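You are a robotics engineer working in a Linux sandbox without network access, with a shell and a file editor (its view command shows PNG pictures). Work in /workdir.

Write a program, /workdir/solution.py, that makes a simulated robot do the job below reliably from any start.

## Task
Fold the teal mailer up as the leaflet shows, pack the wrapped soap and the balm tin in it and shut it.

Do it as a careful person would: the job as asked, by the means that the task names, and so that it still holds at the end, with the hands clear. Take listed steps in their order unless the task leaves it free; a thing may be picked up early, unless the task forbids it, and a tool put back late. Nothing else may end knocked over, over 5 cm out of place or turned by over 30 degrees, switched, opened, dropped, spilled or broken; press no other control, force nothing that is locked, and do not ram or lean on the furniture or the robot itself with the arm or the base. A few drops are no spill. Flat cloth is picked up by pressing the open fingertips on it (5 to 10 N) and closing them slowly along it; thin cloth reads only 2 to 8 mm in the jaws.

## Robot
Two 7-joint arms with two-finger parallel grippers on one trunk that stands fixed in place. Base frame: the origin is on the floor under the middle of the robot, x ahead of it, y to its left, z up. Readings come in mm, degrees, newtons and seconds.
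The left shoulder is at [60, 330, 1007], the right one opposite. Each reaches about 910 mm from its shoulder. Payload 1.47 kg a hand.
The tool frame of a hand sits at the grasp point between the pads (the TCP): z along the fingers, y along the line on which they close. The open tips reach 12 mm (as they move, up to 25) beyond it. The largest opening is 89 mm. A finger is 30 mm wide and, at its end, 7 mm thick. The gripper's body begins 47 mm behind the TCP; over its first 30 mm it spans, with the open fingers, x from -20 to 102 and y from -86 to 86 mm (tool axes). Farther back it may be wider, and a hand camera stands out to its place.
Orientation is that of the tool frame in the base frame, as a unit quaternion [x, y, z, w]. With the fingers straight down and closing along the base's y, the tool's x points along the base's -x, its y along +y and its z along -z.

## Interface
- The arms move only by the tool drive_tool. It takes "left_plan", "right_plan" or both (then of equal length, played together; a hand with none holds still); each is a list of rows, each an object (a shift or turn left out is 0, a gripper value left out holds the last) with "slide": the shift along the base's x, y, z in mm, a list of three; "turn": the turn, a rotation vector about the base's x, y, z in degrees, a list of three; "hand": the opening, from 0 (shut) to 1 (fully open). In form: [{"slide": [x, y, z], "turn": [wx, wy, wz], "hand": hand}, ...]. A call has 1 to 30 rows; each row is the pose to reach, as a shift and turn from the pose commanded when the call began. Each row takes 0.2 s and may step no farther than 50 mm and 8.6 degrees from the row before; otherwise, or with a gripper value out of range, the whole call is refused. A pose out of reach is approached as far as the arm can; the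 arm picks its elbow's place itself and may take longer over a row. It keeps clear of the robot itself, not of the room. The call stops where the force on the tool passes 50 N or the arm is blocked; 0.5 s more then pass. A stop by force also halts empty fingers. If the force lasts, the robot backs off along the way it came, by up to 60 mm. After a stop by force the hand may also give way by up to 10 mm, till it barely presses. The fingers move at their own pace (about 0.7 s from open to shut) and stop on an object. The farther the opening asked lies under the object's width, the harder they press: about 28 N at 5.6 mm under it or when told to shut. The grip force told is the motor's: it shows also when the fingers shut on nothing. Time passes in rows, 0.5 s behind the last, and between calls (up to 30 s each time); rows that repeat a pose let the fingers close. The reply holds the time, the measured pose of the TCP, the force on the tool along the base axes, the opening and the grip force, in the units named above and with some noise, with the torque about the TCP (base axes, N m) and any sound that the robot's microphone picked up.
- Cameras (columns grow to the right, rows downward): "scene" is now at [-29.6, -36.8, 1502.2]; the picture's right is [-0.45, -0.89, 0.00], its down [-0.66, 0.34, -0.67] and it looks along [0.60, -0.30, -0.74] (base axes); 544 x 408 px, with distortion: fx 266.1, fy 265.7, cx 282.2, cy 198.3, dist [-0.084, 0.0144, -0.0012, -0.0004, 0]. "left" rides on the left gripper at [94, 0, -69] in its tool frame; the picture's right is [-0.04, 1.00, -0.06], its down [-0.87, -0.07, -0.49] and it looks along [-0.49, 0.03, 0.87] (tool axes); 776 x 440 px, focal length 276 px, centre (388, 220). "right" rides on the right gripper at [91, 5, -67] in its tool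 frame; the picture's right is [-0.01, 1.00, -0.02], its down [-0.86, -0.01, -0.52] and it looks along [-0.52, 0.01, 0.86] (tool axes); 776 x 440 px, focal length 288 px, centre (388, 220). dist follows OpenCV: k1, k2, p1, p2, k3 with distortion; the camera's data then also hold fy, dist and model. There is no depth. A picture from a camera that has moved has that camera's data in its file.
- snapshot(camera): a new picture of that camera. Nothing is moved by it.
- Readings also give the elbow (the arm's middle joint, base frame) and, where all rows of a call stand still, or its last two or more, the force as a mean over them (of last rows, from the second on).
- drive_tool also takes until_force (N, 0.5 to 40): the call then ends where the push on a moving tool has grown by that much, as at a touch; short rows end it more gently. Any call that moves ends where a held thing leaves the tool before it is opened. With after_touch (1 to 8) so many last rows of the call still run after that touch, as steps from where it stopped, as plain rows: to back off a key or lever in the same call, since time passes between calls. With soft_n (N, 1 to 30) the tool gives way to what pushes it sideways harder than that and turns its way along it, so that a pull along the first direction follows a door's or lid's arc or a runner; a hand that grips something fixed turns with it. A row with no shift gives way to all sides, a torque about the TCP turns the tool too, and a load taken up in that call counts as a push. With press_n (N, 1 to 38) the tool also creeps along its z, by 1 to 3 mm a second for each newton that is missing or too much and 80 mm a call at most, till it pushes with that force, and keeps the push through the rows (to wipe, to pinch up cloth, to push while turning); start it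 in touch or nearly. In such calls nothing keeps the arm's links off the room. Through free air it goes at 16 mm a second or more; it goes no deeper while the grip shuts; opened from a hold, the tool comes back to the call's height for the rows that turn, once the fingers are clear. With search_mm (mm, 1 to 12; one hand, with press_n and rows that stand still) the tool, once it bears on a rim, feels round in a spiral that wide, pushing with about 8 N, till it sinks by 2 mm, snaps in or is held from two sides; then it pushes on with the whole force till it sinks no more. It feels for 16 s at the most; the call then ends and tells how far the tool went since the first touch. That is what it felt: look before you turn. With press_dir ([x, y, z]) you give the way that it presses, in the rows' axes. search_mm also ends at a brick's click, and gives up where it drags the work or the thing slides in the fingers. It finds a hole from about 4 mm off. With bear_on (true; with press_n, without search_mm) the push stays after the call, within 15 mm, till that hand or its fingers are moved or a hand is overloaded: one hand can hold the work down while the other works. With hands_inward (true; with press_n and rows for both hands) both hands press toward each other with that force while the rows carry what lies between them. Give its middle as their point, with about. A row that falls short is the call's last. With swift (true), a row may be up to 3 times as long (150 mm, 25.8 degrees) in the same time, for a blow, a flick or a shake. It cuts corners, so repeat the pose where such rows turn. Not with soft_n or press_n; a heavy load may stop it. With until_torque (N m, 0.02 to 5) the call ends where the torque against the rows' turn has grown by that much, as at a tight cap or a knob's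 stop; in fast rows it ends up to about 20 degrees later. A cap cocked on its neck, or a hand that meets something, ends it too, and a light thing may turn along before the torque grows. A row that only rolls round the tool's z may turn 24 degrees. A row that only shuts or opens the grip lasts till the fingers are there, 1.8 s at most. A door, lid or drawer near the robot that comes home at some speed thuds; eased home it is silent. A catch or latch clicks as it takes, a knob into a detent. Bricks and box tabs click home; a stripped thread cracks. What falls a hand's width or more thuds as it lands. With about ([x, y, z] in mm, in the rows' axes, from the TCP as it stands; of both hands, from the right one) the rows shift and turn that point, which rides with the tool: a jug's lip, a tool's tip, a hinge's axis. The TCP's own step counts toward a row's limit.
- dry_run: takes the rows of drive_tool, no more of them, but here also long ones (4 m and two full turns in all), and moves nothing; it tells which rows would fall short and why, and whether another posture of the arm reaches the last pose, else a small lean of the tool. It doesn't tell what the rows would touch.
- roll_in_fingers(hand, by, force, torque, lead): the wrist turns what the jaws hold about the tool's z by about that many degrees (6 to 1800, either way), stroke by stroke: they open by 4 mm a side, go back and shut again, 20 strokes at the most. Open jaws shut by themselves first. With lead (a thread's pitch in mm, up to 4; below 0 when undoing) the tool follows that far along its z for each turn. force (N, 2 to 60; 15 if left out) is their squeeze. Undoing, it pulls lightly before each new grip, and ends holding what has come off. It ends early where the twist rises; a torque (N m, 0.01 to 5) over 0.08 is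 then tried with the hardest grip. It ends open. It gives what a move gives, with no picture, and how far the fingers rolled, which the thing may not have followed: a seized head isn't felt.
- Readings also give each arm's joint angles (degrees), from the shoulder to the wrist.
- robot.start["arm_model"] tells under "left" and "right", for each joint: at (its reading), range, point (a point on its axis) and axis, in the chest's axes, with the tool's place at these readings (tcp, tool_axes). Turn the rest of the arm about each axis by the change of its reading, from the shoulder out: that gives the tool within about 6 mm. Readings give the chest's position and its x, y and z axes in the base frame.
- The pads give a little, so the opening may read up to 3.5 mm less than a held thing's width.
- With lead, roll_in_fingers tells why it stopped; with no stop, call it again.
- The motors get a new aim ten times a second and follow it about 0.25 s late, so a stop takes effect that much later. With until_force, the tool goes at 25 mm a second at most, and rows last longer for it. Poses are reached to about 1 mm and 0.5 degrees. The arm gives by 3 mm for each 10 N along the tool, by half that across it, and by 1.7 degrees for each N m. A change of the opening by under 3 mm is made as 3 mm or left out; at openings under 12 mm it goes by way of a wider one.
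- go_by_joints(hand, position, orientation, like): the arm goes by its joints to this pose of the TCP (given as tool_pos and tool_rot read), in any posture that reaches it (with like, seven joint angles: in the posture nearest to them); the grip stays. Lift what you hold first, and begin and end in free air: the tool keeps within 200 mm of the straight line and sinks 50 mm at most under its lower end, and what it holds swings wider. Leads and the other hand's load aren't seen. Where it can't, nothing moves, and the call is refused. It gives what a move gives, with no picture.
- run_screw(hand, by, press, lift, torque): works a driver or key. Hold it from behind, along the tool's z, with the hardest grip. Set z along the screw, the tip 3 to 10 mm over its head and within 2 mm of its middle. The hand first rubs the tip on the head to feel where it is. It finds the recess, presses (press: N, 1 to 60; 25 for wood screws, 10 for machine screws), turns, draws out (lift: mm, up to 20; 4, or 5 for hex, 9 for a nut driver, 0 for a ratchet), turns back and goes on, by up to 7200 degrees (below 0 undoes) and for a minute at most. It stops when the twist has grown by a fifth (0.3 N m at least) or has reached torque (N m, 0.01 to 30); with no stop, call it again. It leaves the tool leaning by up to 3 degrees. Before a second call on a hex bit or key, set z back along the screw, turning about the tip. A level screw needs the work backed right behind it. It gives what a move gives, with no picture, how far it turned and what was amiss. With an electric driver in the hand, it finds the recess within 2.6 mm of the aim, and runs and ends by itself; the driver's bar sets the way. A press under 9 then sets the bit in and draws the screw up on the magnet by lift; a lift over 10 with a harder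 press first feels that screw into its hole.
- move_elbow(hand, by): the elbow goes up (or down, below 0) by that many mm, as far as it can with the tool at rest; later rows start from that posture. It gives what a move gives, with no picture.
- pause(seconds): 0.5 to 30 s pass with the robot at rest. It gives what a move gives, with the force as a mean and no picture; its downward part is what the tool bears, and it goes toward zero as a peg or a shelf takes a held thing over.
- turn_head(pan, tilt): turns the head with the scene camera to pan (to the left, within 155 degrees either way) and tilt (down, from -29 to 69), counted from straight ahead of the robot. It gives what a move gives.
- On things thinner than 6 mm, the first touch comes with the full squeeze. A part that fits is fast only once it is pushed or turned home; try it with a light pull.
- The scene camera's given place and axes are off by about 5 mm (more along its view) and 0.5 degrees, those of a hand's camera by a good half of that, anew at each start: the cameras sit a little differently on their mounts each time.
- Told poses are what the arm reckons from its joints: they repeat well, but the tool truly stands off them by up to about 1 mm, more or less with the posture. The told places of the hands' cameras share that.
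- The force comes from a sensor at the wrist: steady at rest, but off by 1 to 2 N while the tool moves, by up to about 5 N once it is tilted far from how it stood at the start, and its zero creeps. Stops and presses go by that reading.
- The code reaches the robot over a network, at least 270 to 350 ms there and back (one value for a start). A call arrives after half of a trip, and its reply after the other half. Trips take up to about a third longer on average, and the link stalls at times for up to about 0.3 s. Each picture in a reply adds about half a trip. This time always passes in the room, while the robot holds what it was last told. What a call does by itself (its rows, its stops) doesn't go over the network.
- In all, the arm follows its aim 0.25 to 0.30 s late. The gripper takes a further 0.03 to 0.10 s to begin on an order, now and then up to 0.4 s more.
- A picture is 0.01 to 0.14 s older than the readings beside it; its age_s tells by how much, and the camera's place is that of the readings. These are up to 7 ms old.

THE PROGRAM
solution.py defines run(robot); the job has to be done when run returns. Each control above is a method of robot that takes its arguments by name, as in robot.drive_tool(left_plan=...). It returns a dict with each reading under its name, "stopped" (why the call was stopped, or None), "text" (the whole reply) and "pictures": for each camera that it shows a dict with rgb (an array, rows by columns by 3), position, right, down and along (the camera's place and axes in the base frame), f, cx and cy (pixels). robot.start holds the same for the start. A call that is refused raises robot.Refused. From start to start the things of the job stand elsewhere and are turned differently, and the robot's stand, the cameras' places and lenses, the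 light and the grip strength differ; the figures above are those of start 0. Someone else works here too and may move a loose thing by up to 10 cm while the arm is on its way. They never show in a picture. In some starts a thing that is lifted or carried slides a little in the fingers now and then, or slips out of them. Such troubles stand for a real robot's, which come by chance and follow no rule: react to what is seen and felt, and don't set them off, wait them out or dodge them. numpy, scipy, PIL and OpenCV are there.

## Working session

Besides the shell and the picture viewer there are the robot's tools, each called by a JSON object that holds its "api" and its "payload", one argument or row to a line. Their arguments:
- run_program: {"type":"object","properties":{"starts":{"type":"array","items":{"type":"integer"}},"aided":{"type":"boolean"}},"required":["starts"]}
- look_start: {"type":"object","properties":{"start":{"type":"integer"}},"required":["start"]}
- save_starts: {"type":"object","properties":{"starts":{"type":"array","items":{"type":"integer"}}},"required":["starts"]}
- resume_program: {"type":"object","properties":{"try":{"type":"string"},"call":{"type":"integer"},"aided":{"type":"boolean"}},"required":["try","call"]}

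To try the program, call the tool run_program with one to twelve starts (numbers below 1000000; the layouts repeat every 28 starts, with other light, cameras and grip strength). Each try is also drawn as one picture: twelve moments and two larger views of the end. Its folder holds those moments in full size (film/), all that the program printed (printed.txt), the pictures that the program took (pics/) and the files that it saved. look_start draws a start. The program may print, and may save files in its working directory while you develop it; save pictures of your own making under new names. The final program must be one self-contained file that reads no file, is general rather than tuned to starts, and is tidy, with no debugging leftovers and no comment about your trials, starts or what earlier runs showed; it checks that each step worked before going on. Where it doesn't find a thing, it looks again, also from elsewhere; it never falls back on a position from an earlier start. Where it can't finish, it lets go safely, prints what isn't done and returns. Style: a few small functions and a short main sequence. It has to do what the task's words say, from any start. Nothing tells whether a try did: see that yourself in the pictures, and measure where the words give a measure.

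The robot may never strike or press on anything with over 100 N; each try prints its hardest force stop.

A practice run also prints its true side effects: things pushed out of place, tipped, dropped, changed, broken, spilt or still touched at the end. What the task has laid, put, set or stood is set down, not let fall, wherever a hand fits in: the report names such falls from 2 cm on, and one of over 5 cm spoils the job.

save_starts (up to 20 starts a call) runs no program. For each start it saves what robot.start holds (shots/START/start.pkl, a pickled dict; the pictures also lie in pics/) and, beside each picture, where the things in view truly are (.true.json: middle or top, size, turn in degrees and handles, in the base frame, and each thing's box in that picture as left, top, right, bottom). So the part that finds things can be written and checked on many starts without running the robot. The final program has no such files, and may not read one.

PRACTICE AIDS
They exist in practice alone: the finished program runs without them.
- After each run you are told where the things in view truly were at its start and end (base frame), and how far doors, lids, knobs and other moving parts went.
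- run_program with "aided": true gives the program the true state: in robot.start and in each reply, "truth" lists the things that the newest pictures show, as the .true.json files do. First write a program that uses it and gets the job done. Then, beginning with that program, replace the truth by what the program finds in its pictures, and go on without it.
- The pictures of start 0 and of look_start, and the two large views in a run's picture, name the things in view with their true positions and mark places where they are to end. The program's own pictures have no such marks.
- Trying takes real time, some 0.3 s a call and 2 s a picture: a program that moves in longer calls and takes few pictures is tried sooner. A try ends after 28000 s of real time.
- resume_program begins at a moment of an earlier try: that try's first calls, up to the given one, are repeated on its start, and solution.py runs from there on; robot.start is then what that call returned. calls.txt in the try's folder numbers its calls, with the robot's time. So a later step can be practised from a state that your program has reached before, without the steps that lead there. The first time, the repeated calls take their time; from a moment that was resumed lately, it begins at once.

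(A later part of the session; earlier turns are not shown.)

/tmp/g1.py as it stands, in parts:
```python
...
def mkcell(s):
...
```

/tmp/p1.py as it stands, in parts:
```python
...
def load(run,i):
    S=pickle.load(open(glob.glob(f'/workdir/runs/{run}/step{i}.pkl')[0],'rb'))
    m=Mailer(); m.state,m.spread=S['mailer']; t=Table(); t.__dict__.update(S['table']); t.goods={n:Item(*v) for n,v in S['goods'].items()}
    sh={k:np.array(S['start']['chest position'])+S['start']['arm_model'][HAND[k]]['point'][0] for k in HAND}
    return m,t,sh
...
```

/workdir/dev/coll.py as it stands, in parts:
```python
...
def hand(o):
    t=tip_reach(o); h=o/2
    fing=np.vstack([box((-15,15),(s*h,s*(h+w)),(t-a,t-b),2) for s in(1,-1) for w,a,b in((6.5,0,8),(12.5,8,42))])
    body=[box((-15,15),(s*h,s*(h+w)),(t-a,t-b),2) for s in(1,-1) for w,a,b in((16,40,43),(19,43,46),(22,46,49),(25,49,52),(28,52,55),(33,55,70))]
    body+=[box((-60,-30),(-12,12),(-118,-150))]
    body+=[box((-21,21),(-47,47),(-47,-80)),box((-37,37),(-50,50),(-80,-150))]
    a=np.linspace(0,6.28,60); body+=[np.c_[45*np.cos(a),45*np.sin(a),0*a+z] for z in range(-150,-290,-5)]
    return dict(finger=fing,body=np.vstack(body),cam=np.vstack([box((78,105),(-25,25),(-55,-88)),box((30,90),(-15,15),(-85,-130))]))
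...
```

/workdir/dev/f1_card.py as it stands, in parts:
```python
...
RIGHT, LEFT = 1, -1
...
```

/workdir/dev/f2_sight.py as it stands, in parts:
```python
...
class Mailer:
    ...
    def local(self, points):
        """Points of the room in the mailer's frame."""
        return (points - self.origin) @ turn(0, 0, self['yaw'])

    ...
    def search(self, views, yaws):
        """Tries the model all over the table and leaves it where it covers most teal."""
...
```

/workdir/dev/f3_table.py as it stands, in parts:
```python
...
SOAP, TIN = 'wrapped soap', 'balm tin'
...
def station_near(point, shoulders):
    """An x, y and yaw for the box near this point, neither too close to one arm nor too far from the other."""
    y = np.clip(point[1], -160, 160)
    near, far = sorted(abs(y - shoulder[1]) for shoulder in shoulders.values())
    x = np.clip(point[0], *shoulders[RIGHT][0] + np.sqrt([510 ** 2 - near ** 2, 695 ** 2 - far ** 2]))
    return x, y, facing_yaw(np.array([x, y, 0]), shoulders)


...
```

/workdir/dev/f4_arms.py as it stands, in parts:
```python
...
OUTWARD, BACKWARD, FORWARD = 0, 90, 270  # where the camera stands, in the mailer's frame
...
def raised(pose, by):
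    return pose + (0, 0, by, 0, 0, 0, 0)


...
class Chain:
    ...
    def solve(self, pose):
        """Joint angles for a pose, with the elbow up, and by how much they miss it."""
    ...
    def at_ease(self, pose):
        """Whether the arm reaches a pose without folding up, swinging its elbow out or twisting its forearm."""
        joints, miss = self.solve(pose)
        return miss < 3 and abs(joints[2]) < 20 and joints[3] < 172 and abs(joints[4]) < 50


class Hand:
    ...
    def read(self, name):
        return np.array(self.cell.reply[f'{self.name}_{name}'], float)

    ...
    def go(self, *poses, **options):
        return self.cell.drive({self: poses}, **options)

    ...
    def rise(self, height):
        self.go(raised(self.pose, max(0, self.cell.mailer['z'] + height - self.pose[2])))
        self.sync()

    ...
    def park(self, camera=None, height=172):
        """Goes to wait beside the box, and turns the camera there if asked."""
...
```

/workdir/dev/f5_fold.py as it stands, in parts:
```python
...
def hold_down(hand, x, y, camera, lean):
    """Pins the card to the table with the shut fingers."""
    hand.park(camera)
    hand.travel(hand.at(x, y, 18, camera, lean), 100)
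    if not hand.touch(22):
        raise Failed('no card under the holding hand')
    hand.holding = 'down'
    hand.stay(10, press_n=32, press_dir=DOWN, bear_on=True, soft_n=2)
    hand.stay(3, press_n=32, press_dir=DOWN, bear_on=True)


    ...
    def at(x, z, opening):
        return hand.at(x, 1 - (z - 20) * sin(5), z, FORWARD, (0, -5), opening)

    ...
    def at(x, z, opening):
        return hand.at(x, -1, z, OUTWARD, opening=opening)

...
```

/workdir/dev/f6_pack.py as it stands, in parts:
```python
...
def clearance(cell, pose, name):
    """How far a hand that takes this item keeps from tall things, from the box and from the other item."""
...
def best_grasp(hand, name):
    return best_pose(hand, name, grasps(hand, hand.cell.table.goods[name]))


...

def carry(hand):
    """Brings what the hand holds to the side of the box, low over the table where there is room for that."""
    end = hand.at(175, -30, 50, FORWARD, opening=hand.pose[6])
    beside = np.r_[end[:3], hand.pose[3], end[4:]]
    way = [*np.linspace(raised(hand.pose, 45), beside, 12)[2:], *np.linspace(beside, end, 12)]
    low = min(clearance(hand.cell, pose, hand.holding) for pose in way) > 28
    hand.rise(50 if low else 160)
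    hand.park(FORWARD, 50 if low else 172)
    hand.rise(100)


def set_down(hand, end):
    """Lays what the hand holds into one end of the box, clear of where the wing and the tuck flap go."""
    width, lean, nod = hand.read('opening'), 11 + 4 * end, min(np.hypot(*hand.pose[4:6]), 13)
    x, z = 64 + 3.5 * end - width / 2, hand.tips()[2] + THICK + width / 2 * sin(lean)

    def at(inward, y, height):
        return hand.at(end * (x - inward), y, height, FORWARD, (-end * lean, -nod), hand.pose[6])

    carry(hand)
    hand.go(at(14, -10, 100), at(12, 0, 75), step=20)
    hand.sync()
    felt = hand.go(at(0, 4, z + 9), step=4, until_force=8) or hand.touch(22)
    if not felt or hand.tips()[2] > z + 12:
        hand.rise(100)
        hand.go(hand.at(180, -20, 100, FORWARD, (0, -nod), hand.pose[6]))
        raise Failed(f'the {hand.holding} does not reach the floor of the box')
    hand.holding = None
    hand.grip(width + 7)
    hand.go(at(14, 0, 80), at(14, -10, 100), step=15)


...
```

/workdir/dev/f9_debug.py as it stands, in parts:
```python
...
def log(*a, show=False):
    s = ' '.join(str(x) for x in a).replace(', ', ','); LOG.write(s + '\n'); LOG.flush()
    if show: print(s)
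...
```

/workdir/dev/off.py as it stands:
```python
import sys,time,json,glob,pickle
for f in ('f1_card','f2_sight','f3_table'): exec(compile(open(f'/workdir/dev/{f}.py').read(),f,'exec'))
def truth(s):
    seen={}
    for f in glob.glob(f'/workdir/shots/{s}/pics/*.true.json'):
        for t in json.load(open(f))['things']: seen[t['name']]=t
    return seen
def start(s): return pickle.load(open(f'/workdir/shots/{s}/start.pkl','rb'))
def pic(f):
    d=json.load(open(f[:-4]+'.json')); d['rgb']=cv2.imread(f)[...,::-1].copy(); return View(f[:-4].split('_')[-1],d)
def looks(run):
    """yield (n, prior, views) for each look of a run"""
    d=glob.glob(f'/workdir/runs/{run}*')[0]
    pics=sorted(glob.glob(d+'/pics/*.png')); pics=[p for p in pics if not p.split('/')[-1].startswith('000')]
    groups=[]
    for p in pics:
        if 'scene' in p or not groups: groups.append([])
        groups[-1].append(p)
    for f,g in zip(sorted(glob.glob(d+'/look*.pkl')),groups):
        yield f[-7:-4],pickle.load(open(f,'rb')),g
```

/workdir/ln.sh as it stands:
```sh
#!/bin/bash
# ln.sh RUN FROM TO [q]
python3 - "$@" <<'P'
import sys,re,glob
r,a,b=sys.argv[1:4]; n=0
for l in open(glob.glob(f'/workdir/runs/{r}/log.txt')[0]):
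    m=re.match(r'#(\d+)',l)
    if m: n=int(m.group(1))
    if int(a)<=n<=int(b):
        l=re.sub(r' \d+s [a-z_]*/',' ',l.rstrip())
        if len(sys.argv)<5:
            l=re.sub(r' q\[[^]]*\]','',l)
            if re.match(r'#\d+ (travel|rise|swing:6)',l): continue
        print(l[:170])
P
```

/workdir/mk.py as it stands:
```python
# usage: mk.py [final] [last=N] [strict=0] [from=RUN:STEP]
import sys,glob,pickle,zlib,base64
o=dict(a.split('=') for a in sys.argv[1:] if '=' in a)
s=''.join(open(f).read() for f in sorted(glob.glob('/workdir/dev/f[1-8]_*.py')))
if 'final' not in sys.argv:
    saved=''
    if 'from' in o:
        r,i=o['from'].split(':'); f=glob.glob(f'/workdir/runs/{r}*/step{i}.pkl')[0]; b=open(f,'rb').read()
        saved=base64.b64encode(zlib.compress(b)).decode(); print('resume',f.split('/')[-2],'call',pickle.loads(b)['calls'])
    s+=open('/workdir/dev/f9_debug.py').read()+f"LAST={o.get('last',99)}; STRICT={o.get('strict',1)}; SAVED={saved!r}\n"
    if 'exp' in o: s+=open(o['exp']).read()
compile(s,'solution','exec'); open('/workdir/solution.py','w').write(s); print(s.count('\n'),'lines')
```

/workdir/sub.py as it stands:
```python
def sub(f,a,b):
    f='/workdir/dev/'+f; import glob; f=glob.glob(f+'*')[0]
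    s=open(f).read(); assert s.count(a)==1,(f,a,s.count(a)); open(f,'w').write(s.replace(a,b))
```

```bash
cd /workdir && for d in runs/087*; do echo $d $(grep "carry/rise" $d/log.txt | awk '{print $4}' | tr '\n' ' '); done; ./ln.sh 087_start29 385 428 | cut -c1-140
```

```text
runs/087_start29 r[251.1,208.2,161.1] r[175.0,-30.1,173.5] r[188.0,-99.3,52.2] r[179.9,-16.8,162.1] r[174.7,-30.2,174.1]
runs/087_start30 r[237.4,94.0,160.8] r[174.8,-29.8,173.5] r[206.5,227.3,162.3] r[175.2,-30.0,174.2]
runs/087_start39 r[158.8,212.7,161.7] r[174.5,-29.7,173.1] r[344.8,196.5,162.2] r[174.9,-29.8,173.4]
runs/087_start43 r[439.5,-70.2,51.2] r[175.4,-29.8,101.6] r[344.8,-158.7,161.9] r[175.3,-30.4,174.0]
runs/087_start45 r[446.2,-31.8,52.3] r[175.0,-29.8,102.5] r[348.4,47.5,162.5] r[175.0,-30.4,173.9]
runs/087_start47 r[360.1,22.0,162.0] r[174.9,-29.9,173.8] r[346.4,191.9,162.6] r[174.8,-29.9,174.3]
runs/087_start49 r[209.1,144.1,161.7] r[174.9,-29.9,173.9] r[198.0,38.5,162.7] r[175.0,-30.3,173.9]
runs/087_start52 r[248.3,116.7,161.7] r[175.1,-30.0,174.4] r[262.6,242.9,162.8] r[174.7,-29.9,174.4]
#385 come_down:1354 r[190.0,-98.9,28.1] F[-0.7,0.8,0.3] o71  D[0,-1,0] -0
#387 come_down:1354 r[189.0,-98.5,26.4] F[-0.8,1.0,0.1] o71  D[0,-1,0] -0
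#388 pick_up:1395 r[188.7,-98.5,4.5] F[-0.8,0.4,0.0] o71  D[0,-1,0] -0
#389 grip:694 r[189.1,-98.6,6.9] F[-1.0,0.7,1.2] o58  D[0,-1,0] -0
  !#391 park/travel:710 stopped in row 6 (right hand): the held thing left the tool; the commanded pose is now the measured one
#398 swing:717 l[174.8,-29.8,171.8] F[0.0,0.1,-0.1] o0  D[0,-1,0] -0
  look400 [533.1,-145.3,744.6,-99.6]  c0.10 |  D[-1,0,0] 1
#405 swing:717 r[174.8,-29.8,172.1] F[-0.8,0.7,0.1] o0  D[-1,0,0] 1
#408 come_down:1354 r[178.9,-17.3,74.1] F[-1.3,0.8,0.3] o71  D[-1,0,0] 1
#410 come_down:1354 r[178.4,-17.7,28.9] F[-0.9,0.7,0.4] o71  D[-1,0,0] 1
#412 come_down:1354 r[179.8,-16.6,26.6] F[-1.3,0.6,0.0] o71  D[-1,0,0] 1
#413 pick_up:1395 r[179.8,-16.3,4.9] F[-0.8,0.2,0.3] o71  D[-1,0,0] 1
#414 grip:694 r[180.5,-16.8,6.4] F[-0.9,0.4,-0.6] o58  D[-1,0,0] 1
#417 swing:717 r[174.9,-30.2,174.1] F[-0.9,0.5,-0.4] o58  D[-1,0,0] 1
#419 set_down:1421 r[22.0,6.4,91.1] F[1.3,-1.3,20.2] o58 bw=84 l=53 D[-20,12,23] -1 t23
#420 set_down:1423 r[42.2,-2.3,182.3] F[-0.8,0.6,-0.2] o58 bw=89 l=19 D[-12,7,0] -0
#421 touch:699 r[42.2,-2.3,168.0] F[-1.2,0.8,-0.1] o58  D[-12,7,0] -0
#422 grip:694 r[42.2,-2.4,167.1] F[-1.7,-0.3,2.0] o65  D[-12,7,0] -0
  !#422 set_down/grip:694 heard: thud
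#423 set_down:1431 r[29.0,-16.4,86.2] F[-1.1,0.4,0.4] o65 l=26 rlw=2 D[-29,73,0] 14
CHECK FAILED 13 pack the balm tin #428 bw=89 fw=89 lbe=90 lfe=90 liw=88 low=90 lwt=91 l=26 rbe=90 rfe=90 riw=91 rlw=2 row=90 rwt=88 D[-29,73
```

```bash
cd /workdir && grep -n "felt = hand.go" dev/f6_pack.py; python3 - <<'E'
import glob,re
rows={}
for d in sorted(glob.glob('runs/08[3-7]*')):
    s=int(d.split('start')[1])%28; out=[]; step=None; pos=''
    for l in open(d+'/log.txt'):
        if l.startswith('=='): step=int(l.split()[1]); k=0
        if l.startswith('  look') and step==4 and not pos: pos=l.split()[1]
        if 'hold_down' in l.split()[2:3].__str__() and 'stay' not in l and '/hold_down' in l:
            q=re.search(r'q\[([^]]*)\]',l).group(1).split(',')
            k+=1
            if k==2: out.append(f'{step}:q3={q[2]},q5={q[4]},q6={q[5]}')
    rows[s]=(pos,out)
for s in sorted(rows): print(s,*rows[s])
E
sed -n 260,300p dev/f5_fold.py; grep -n "hold_down" dev/f*.py
```

```text
166:    felt = hand.go(at(0, 4, z + 9), step=4, until_force=8) or hand.touch(22)
0 [537.7,-178.7,741.7,-104.9] ['3:q3=5,q5=37,q6=42', '4:q3=11,q5=5,q6=31', '5:q3=6,q5=13,q6=33', '6:q3=6,q5=11,q6=20']
1 [497.2,-142.6,744.6,-81.2] ['3:q3=-1,q5=30,q6=52', '4:q3=14,q5=-12,q6=17', '5:q3=4,q5=14,q6=14', '6:q3=7,q5=14,q6=23']
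2 [532.2,-182.5,747.1,-106.2] ['3:q3=3,q5=38,q6=41', '4:q3=12,q5=5,q6=32', '5:q3=6,q5=13,q6=34', '6:q3=6,q5=9,q6=19']
3 [581.5,70.0,735.0,-66.6] ['3:q3=9,q5=39,q6=32', '4:q3=15,q5=8,q6=34', '5:q3=9,q5=9,q6=41', '6:q3=2,q5=9,q6=39']
4 [431.9,-4.1,731.6,-87.8] ['3:q3=6,q5=42,q6=36', '4:q3=18,q5=18,q6=5', '5:q3=-5,q5=44,q6=12', '6:q3=6,q5=9,q6=16']
5 [498.1,-106.1,742.9,-98.3] ['3:q3=4,q5=40,q6=40', '4:q3=13,q5=10,q6=20', '5:q3=6,q5=19,q6=23', '6:q3=6,q5=10,q6=18']
6 [446.9,-133.1,735.4,-111.8] ['3:q3=2,q5=56,q6=30', '4:q3=15,q5=13,q6=21', '5:q3=8,q5=17,q6=26', '6:q3=5,q5=9,q6=11']
7 [417.6,-81.3,729.6,-96.3] ['3:q3=6,q5=49,q6=34', '4:q3=15,q5=13,q6=10', '5:q3=2,q5=33,q6=14', '6:q3=4,q5=14,q6=12']
8 [497.3,-211.8,747.2,-111.4] ['3:q3=1,q5=42,q6=38', '4:q3=13,q5=5,q6=33', '5:q3=9,q5=10,q6=35', '6:q3=6,q5=12,q6=17']
9 [455.8,-104.6,734.6,-98.1] ['3:q3=5,q5=44,q6=36', '4:q3=19,q5=1,q6=14', '5:q3=18,q5=11,q6=17', '6:q3=5,q5=14,q6=14']
10 [482.9,-84.4,747.9,-101.2] ['3:q3=2,q5=44,q6=36', '4:q3=14,q5=11,q6=19', '5:q3=11,q5=16,q6=24', '6:q3=5,q5=7,q6=19']
11 [419.6,-32.7,746.8,-88.3] ['3:q3=4,q5=42,q6=38', '4:q3=16,q5=15,q6=6', '5:q3=-6,q5=39,q6=14', '6:q3=7,q5=10,q6=17']
12 [525.0,-179.4,734.7,-100.1] ['3:q3=6,q5=35,q6=42', '4:q3=11,q5=4,q6=27', '5:q3=5,q5=13,q6=28', '6:q3=6,q5=12,q6=19']
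13 [449.6,-193.9,733.0,-114.3] ['3:q3=2,q5=53,q6=32', '4:q3=14,q5=7,q6=26', '5:q3=9,q5=12,q6=29', '6:q3=5,q5=16,q6=10']
14 [492.4,-198.6,734.8,-102.7] ['3:q3=4,q5=40,q6=40', '4:q3=11,q5=5,q6=26', '5:q3=7,q5=12,q6=26', '6:q3=6,q5=15,q6=16']
15 [440.2,-212.0,742.4,-110.0] ['3:q3=3,q5=46,q6=36', '4:q3=11,q5=8,q6=26', '5:q3=7,q5=13,q6=27', '6:q3=6,q5=16,q6=13']
16 [490.7,-194.9,732.4,-105.8] ['3:q3=4,q5=42,q6=38', '4:q3=12,q5=4,q6=26', '5:q3=8,q5=12,q6=28', '6:q3=5,q5=16,q6=15']
17 [482.6,-195.2,734.5,-107.6] ['3:q3=5,q5=44,q6=37', '4:q3=13,q5=5,q6=27', '5:q3=8,q5=11,q6=28', '6:q3=5,q5=16,q6=14']
18 [503.9,-209.4,747.4,-110.4] ['3:q3=1,q5=42,q6=39', '4:q3=12,q5=5,q6=33', '5:q3=8,q5=10,q6=35', '6:q3=6,q5=13,q6=17']
19 [506.1,-226.2,735.7,-109.0] ['3:q3=2,q5=41,q6=40', '4:q3=10,q5=6,q6=34', '5:q3=8,q5=9,q6=34', '6:q3=6,q5=15,q6=15']
20 [462.2,-155.5,736.8,-98.9] ['3:q3=3,q5=42,q6=39', '4:q3=12,q5=7,q6=18', '5:q3=7,q5=18,q6=19', '6:q3=5,q5=15,q6=16']
21 [596.5,124.1,734.1,-58.7] ['3:q3=8,q5=43,q6=31', '4:q3=14,q5=7,q6=44', '5:q3=9,q5=6,q6=54', '6:q3=2,q5=9,q6=46']
22 [419.9,-75.4,750.5,-99.0] ['3:q3=3,q5=49,q6=34', '4:q3=14,q5=18,q6=13', '5:q3=-1,q5=30,q6=19', '6:q3=6,q5=9,q6=15']
23 [493.4,-113.7,732.8,-81.5] ['3:q3=7,q5=28,q6=47', '4:q3=10,q5=-1,q6=13', '5:q3=10,q5=12,q6=11', '6:q3=4,q5=15,q6=21']
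24 [514.1,-165.1,742.0,-100.2] ['3:q3=5,q5=37,q6=41', '4:q3=12,q5=5,q6=26', '5:q3=6,q5=14,q6=26', '6:q3=6,q5=11,q6=20']
25 [425.3,-113.3,732.5,-117.6] ['3:q3=-2,q5=67,q6=26', '4:q3=17,q5=14,q6=21', '5:q3=6,q5=20,q6=28', '6:q3=1,q5=5,q6=9']
26 [442.8,-116.5,749.1,-100.1] ['3:q3=4,q5=45,q6=36', '4:q3=20,q5=-1,q6=16', '5:q3=19,q5=11,q6=19', '6:q3=7,q5=12,q6=15']
27 [568.2,135.1,737.2,-61.4] ['3:q3=7,q5=44,q6=32', '4:q3=14,q5=8,q6=39', '5:q3=8,q5=8,q6=47', '6:q3=2,q5=9,q6=44']
        Flap(worker, 1, 104, opening=22).pry(7, 45)
    flap.swing(10, 88, 16)
    cell.wait(3)
    worker.go(*[flap.pushing(a, 16) for a in range(80, 39, -10)], worker.at(190, 220, 110, 75), step=25)
    worker.park()
    cell.look(('back', (40, 20, 5, 60, 80)), ('lid', (4,)))
    let_go(holder)
    return cell.mailer['back'] > 25


def fold_back(cell, lead):
    holder, worker = cell.hands[-lead], cell.hands[lead]
    worker.park(75)
    hold_down(holder, 185, 0, 240, (12, -4))
    cell.look()
    flap = Flap(worker, 1, 104)
    worker.go(worker.at(190, 215, 80, 75), flap.at(160, 50))
    worker.sync()
    flap.swing(36, 145, 32)
    cell.wait(8)
    worker.go(*[flap.pushing(a, 32) for a in range(140, 59, -10)], worker.at(190, 140, 110, 75), step=25)
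    worker.park()
    cell.look(('back', (81, 60, 38)))
    return cell.mailer['back'] > 70


def fold_ear(hand, end):
    """Pushes the back (end=1) or front (end=-1) ear well past square, so that it stays turned in."""
    camera, lean = (-15, (28, -26)) if end > 0 else (OUTWARD, (15, 0))

    def at(x, y, z=30):
        return hand.at(x, end * y, z, camera, lean)

    hand.go(at(150, 88, 64), at(144, 88, 45), at(136, 88))
    hand.sync()
    hand.go(at(136, 70), at(133, 52), at(121, 37), at(105, 26), step=7)
    hand.go(at(88, 23), at(80, 26), at(75, 29), step=4)
    hand.cell.wait(5)
    hand.go(at(95, 15), at(130, 10, 36), hand.at(160, 0, 75, OUTWARD, (15, 0)), step=20)


dev/f5_fold.py:97:def hold_down(hand, x, y, camera, lean):
dev/f5_fold.py:234:    hold_down(holder, 35, 0, BACKWARD, (22, 12))
dev/f5_fold.py:255:    hold_down(holder, 15, 15, 255, (15, -10))
dev/f5_fold.py:273:    hold_down(holder, 185, 0, 240, (12, -4))
dev/f5_fold.py:321:        hold_down(holder, 55, -8, OUTWARD, (10, -4))
```

```bash
cd /workdir && cat dev/g1.py | head -30; cat > dev/g6.py <<'E'
exec(open('/workdir/dev/g1.py').read().split("if __name__")[0])
c,T,views=mkcell(11)
P={4:(431.9,-4.1,731.6,-87.8),11:(419.6,-32.7,746.8,-88.3),7:(417.6,-81.3,729.6,-96.3),23:(493.4,-113.7,732.8,-81.5),25:(425.3,-113.3,732.5,-117.6),13:(449.6,-193.9,733.0,-114.3),9:(455.8,-104.6,734.6,-98.1),0:(537.7,-178.7,741.7,-104.9)}
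for s,p in P.items():
    c.mailer.state.update(zip(('x','y','z','yaw'),p)); out=[]
    for side,(x,y,cam,lean) in ((LEFT,(15,15,255,(15,-10))),(LEFT,(185,0,240,(12,-4))),(RIGHT,(55,-8,0,(10,-4)))):
        h=c.hands[side]; q=h.chain.solve(h.at(x,y,0,cam,lean))[0]
        l2=(np.clip(lean[0]-1.5*(18-q[5]),0,lean[0]),lean[1]); q2=h.chain.solve(h.at(x,y,0,cam,l2))[0]
        out.append(f'{q[[2,4,5,6]].round().astype(int)}->{l2[0]:.0f}{q2[[2,4,5,6]].round().astype(int)}')
    print(s,*out)
E
OMP_NUM_THREADS=1 timeout 200 python3 dev/g6.py; sed -n 300,345p dev/f5_fold.py
```

```text
exec(open('/workdir/dev/off.py').read())
for f in ('f4_arms','f5_fold','f6_pack'): exec(compile(open(f'/workdir/dev/{f}.py').read(),f,'exec'))
import os
class Rb: pass
def mkcell(s):
    r=Rb(); r.start=start(s); c=Cell(r); f=f'/tmp/cell{s}.pkl'
    views=[View(k,p) for k,p in r.start['pictures'].items()]
    if os.path.exists(f): c.mailer.state,c.mailer.spread=pickle.load(open(f,'rb')); c.table.survey(views,c.mailer)
    else: find_card(c); pickle.dump((c.mailer.state,c.mailer.spread),open(f,'wb'))
    T=truth(s)
    for n in (SOAP,TIN):
        t=T[n]; c.table.goods[n]=Item(np.r_[t['centre'][:2],c.mailer['z']+19],t['yaw'] if n==SOAP else None,t['size'][1],t['size'][0])
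    return c,T,views
if __name__=='__main__':
  for s in range(28):
    c,T,views=mkcell(s); out=[]
    for v in views:
        gb=v.hue[...,0]-v.hue[...,1]; P=c.table.goods[TIN].centre+grid(np.arange(-14,15,2),np.arange(-14,15,2),0)
        if v.at(v.layers,c.mailer.state,P)[...,0].mean()>0.5: out.append('%.2f'%(np.median(v.at(gb,c.mailer.state,P))-np.median(gb[v.layers[...,0]>.5])))
    way=plan_slide(c.table,c.mailer,c.shoulders); c.mailer.state.update(zip(('x','y','yaw'),way[-1]))
    c.table.big=cKDTree([[9999,9999]]); h=c.hands[RIGHT]
    for n in (SOAP,TIN):
        g=c.table.goods[n]; d=f"{n[-4:]} L{c.mailer.local(g.centre)[:2].round().astype(int)} w{c.table.inside(g.centre)[1]:.0f}"
        try: p=plan_grasp(h,n); out.append(f"{d} lean{np.hypot(*p[4:6]):.0f} c{clearance(c,p,n):.0f} q7={h.chain.solve(p)[0][6]:.0f}")
        except Failed: out.append(d+' NONE')
        del c.table.goods[n]
    print(s,way[-1].round().astype(int),*out,flush=True)
4 [  15    2    3 -129]->0[  -1  -17   22 -106] [   7   35   14 -159]->6[   5   13   15 -139] [  2  21  16 104]->6[ -1  11  18 114]
11 [  11    4    6 -127]->0[  -1  -16   25 -105] [   4   32   16 -152]->9[   4   20   16 -141] [  1  21  17 102]->8[  0  15  18 108]
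7 [  12    2    8 -130]->0[  -1  -15   26 -110] [  10   25   16 -151]->9[   8   15   16 -141] [  3  28  11 100]->0[ -3  -5  19 132]
23 [   5   -4   14 -111]->10[   2   -8   22 -106] [  10   14   14 -124]->6[   4    2   20 -111] [ 3 22 22 79]->10[ 3 22 22 79]
25 [  14   13   18 -161]->15[  14   13   18 -160] [   9   15   30 -163]->12[   9   15   30 -163] [  1  19   6 129]->0[ -3  -9  20 154]
13 [  10    7   24 -148]->15[  10    7   24 -148] [   9   12   32 -151]->12[   9   12   32 -151] [  2  30  10 101]->0[ -2  -7  18 136]
9 [  11    4   13 -135]->8[   4   -4   20 -125] [  10   18   21 -147]->12[  10   18   21 -147] [ 2 25 14 99]->4[ -2   5  17 118]
0 [   8    6   31 -143]->15[   8    6   31 -143] [   8   10   36 -144]->12[   8   10   36 -144] [ 2 20 20 98]->10[ 2 20 20 98]

def hold_aloft(cell, side):
    """Lifts the box by the ears of one side."""
    holder = cell.hands[side]
    if holder.holding != 'ears':
        clear_hands(cell)
        holder.park(FORWARD)
        cell.look()
        hold_ears(holder)
        holder.go(raised(holder.pose, 47), step=6)
        cell.note_lift(47)
        shift_box(cell, *cell.station)


def fold_ears(cell, side, aloft):
    holder, worker = cell.hands[-side], cell.hands[side]
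    if aloft:
        hold_aloft(cell, -side)
    else:
        clear_hands(cell)
        cell.look()
        hold_down(holder, 55, -8, OUTWARD, (10, -4))
    worker.park(OUTWARD)
    cell.look()
    fold_ear(worker, 1)
    fold_ear(worker, -1)
    ears = [('back ear', side), ('front ear', side)]
    cell.look(*[(ear, (80, 45, 5)) for ear in ears])
    worker.park()
    return min(cell.mailer[ear] for ear in ears) > 60


def raise_side(cell, side):
    """Bends the outer wall up; the box is held aloft so that a finger gets under the flap."""
    worker = cell.hands[side]
    hold_aloft(cell, -side)
    worker.park(255)
    cell.look()

    def at(angle, radius):
        return worker.at(HALF_LENGTH + 15 + radius * cos(angle), -8, radius * sin(angle) - 17, 250)

    worker.travel(at(0, 135), 75)
    worker.go(at(0, 119), step=2)
    worker.go(*[at(a, 118) for a in range(2, 107, 2)])
    cell.wait(6)
```

```bash
cd /workdir && python3 - <<'E'
from sub import sub
sub('f5','''    """Pins the card to the table with the shut fingers."""
    hand.park(camera)
''','''    """Pins the card to the table with the shut fingers, leaning less where the wrist would come straight."""
    bend = hand.chain.solve(hand.at(x, y, 0, camera, lean))[0][5]
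    lean = np.clip(lean[0] + bend - 16, 0, lean[0]), lean[1]
    hand.park(camera)
''')
s=open('dev/f6_pack.py').read()
a=s.index("def carry"); b=s.index("def set_down")
s=s[:a]+'''def carry(hand):
    """Brings what the hand holds to the side of the box, low over the table where there is room for that."""
    start = raised(hand.pose, 45)
    for x in (175, 215, 255):
        way = np.linspace(start, hand.at(x, -30, 50, 250, opening=start[6]), 20)
        if hand.chain.at_ease(way[-1]) and min(clearance(hand.cell, pose, hand.holding) for pose in way[3:]) > 24:
            hand.go(start, start, way[-1])
            hand.park(FORWARD, 50)
            hand.rise(100)
            return
    hand.rise(160)
    hand.park(FORWARD)


'''+s[b:]
open('dev/f6_pack.py','w').write(s)
E
cat > dev/g7.py <<'E'
exec(open('/workdir/dev/g1.py').read().split("if __name__")[0])
W=pickle.load(open('/workdir/dev/ways.pkl','rb'))
cv2.setNumThreads(1)
for s in range(28):
    c,T,views=mkcell(s); out=[]; G=c.table.goods
    c.mailer.state.update(zip(('x','y','yaw'),station_near(W[s],c.shoulders)))
    c.table.big=cKDTree([[9999,9999]]); h=c.hands[RIGHT]
    for n in (SOAP,TIN):
        p=best_grasp(h,n)
        if p is None: out.append('none')
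        else:
            st=raised(p,45); r=[]
            for x in (175,215,255):
                way=np.linspace(st,h.at(x,-30,50,250,opening=st[6]-30),20); way[:,6]=st[6]-30
                r.append(f"{min(clearance(c,q,n) for q in way[3:]):.0f}"+('' if h.chain.at_ease(way[-1]) else '!'))
            out.append(f"{c.mailer.local(p[:3])[:2].round().astype(int)} cam{p[3]-c.mailer['yaw']:.0f} {r}")
        del G[n]
    print(s,*out,flush=True)
E
OMP_NUM_THREADS=1 timeout 400 python3 dev/g7.py
```

```text
0 [245 212] cam108 ['0', '0', '10'] [356  -9] cam163 ['29', '56', '55']
1 [331 193] cam135 ['0', '20', '43'] [242 -83] cam197 ['29', '56', '74']
2 none [209 225] cam183 ['0', '0', '0']
3 [267  48] cam149 ['0', '4', '14'] none
4 [313  46] cam102 ['10', '25', '45'] [ 242 -109] cam191 ['29', '56', '80']
5 [279 -11] cam-73 ['1', '25', '21'] [342  60] cam199 ['29', '46', '40']
6 [368 -48] cam253 ['29', '56', '69'] [329 123] cam183 ['26', '41', '56']
7 none [330  28] cam175 ['29', '56', '67']
8 [377 100] cam185 ['29', '56', '73'] [437   4] cam183 ['29', '56', '55']
9 [276 125] cam178 ['0', '6', '19'] [268  24] cam198 ['28', '56', '64']
10 [305  78] cam139 ['0', '11', '28'] [214  45] cam37 ['0', '0', '10']
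11 [187 224] cam244 ['0', '0', '1'] [374 195] cam191 ['26', '54', '47']
12 [311  33] cam220 ['29', '56', '83'] [304 182] cam203 ['9', '23', '37']
13 [347  -9] cam93 ['29', '51', '70'] [363 135] cam163 ['28', '47', '66']
14 [262 152] cam97 ['0', '0', '18'] [ 299 -112] cam183 ['29', '56', '75']
15 none [ 344 -159] cam163 ['29', '56', '89']
16 [349 -22] cam114 ['29', '56', '53'] [284  53] cam183 ['18', '23', '29']
17 [441 -40] cam228 ['29', '56', '67'] [348  40] cam163 ['29', '56', '72']
18 [393 -64] cam117 ['29', '56', '55'] [270 107] cam163 ['0', '0', '14']
19 [403  56] cam-93 ['14', '37', '27'] [352 187] cam183 ['24', '46', '64']
20 [337 -76] cam120 ['29', '44', '38'] [283  23] cam162 ['14', '21', '29']
21 none [202 -13] cam260 ['29', '43', '48']
22 [356  62] cam94 ['21', '39', '61'] [418 -58] cam155 ['29', '56', '59']
23 [217 -70] cam-17 ['10', '25', '41'] [338  20] cam179 ['29', '56', '79']
24 [280 126] cam172 ['0', '6', '21'] [297 249] cam201 ['0', '16', '35']
25 [ 337 -140] cam189 ['29', '53', '53'] [254 -52] cam179 ['29', '56', '66']
26 [351  -4] cam216 ['29', '56', '73'] [ 398 -147] cam158 ['29', '56', '56']
27 [304  34] cam217 ['29', '56', '64'] none
```

```bash
cd /workdir && python3 - <<'E'
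from sub import sub
sub('f6','for x in (175, 215, 255):','for x in (175, 215, 255, 295):')
E
sed -n '/^def carry/,/^def pack/p' dev/f6_pack.py; python3 mk.py strict=0
```

```text
def carry(hand):
    """Brings what the hand holds to the side of the box, low over the table where there is room for that."""
    start = raised(hand.pose, 45)
    for x in (175, 215, 255, 295):
        way = np.linspace(start, hand.at(x, -30, 50, 250, opening=start[6]), 20)
        if hand.chain.at_ease(way[-1]) and min(clearance(hand.cell, pose, hand.holding) for pose in way[3:]) > 24:
            hand.go(start, start, way[-1])
            hand.park(FORWARD, 50)
            hand.rise(100)
            return
    hand.rise(160)
    hand.park(FORWARD)


def set_down(hand, end):
    """Lays what the hand holds into one end of the box, clear of where the wing and the tuck flap go."""
    width, lean, nod = hand.read('opening'), 11 + 4 * end, min(np.hypot(*hand.pose[4:6]), 13)
    x, z = 64 + 3.5 * end - width / 2, hand.tips()[2] + THICK + width / 2 * sin(lean)

    def at(inward, y, height):
        return hand.at(end * (x - inward), y, height, FORWARD, (-end * lean, -nod), hand.pose[6])

    carry(hand)
    hand.go(at(14, -10, 100), at(12, 0, 75), step=20)
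    hand.sync()
    felt = hand.go(at(0, 4, z + 9), step=4, until_force=8) or hand.touch(22)
    if not felt or hand.tips()[2] > z + 12:
        hand.rise(100)
        hand.go(hand.at(180, -20, 100, FORWARD, (0, -nod), hand.pose[6]))
        raise Failed(f'the {hand.holding} does not reach the floor of the box')
    hand.holding = None
    hand.grip(width + 7)
    hand.go(at(14, 0, 80), at(14, -10, 100), step=15)


def pack(cell, name, end):
1720 lines
```

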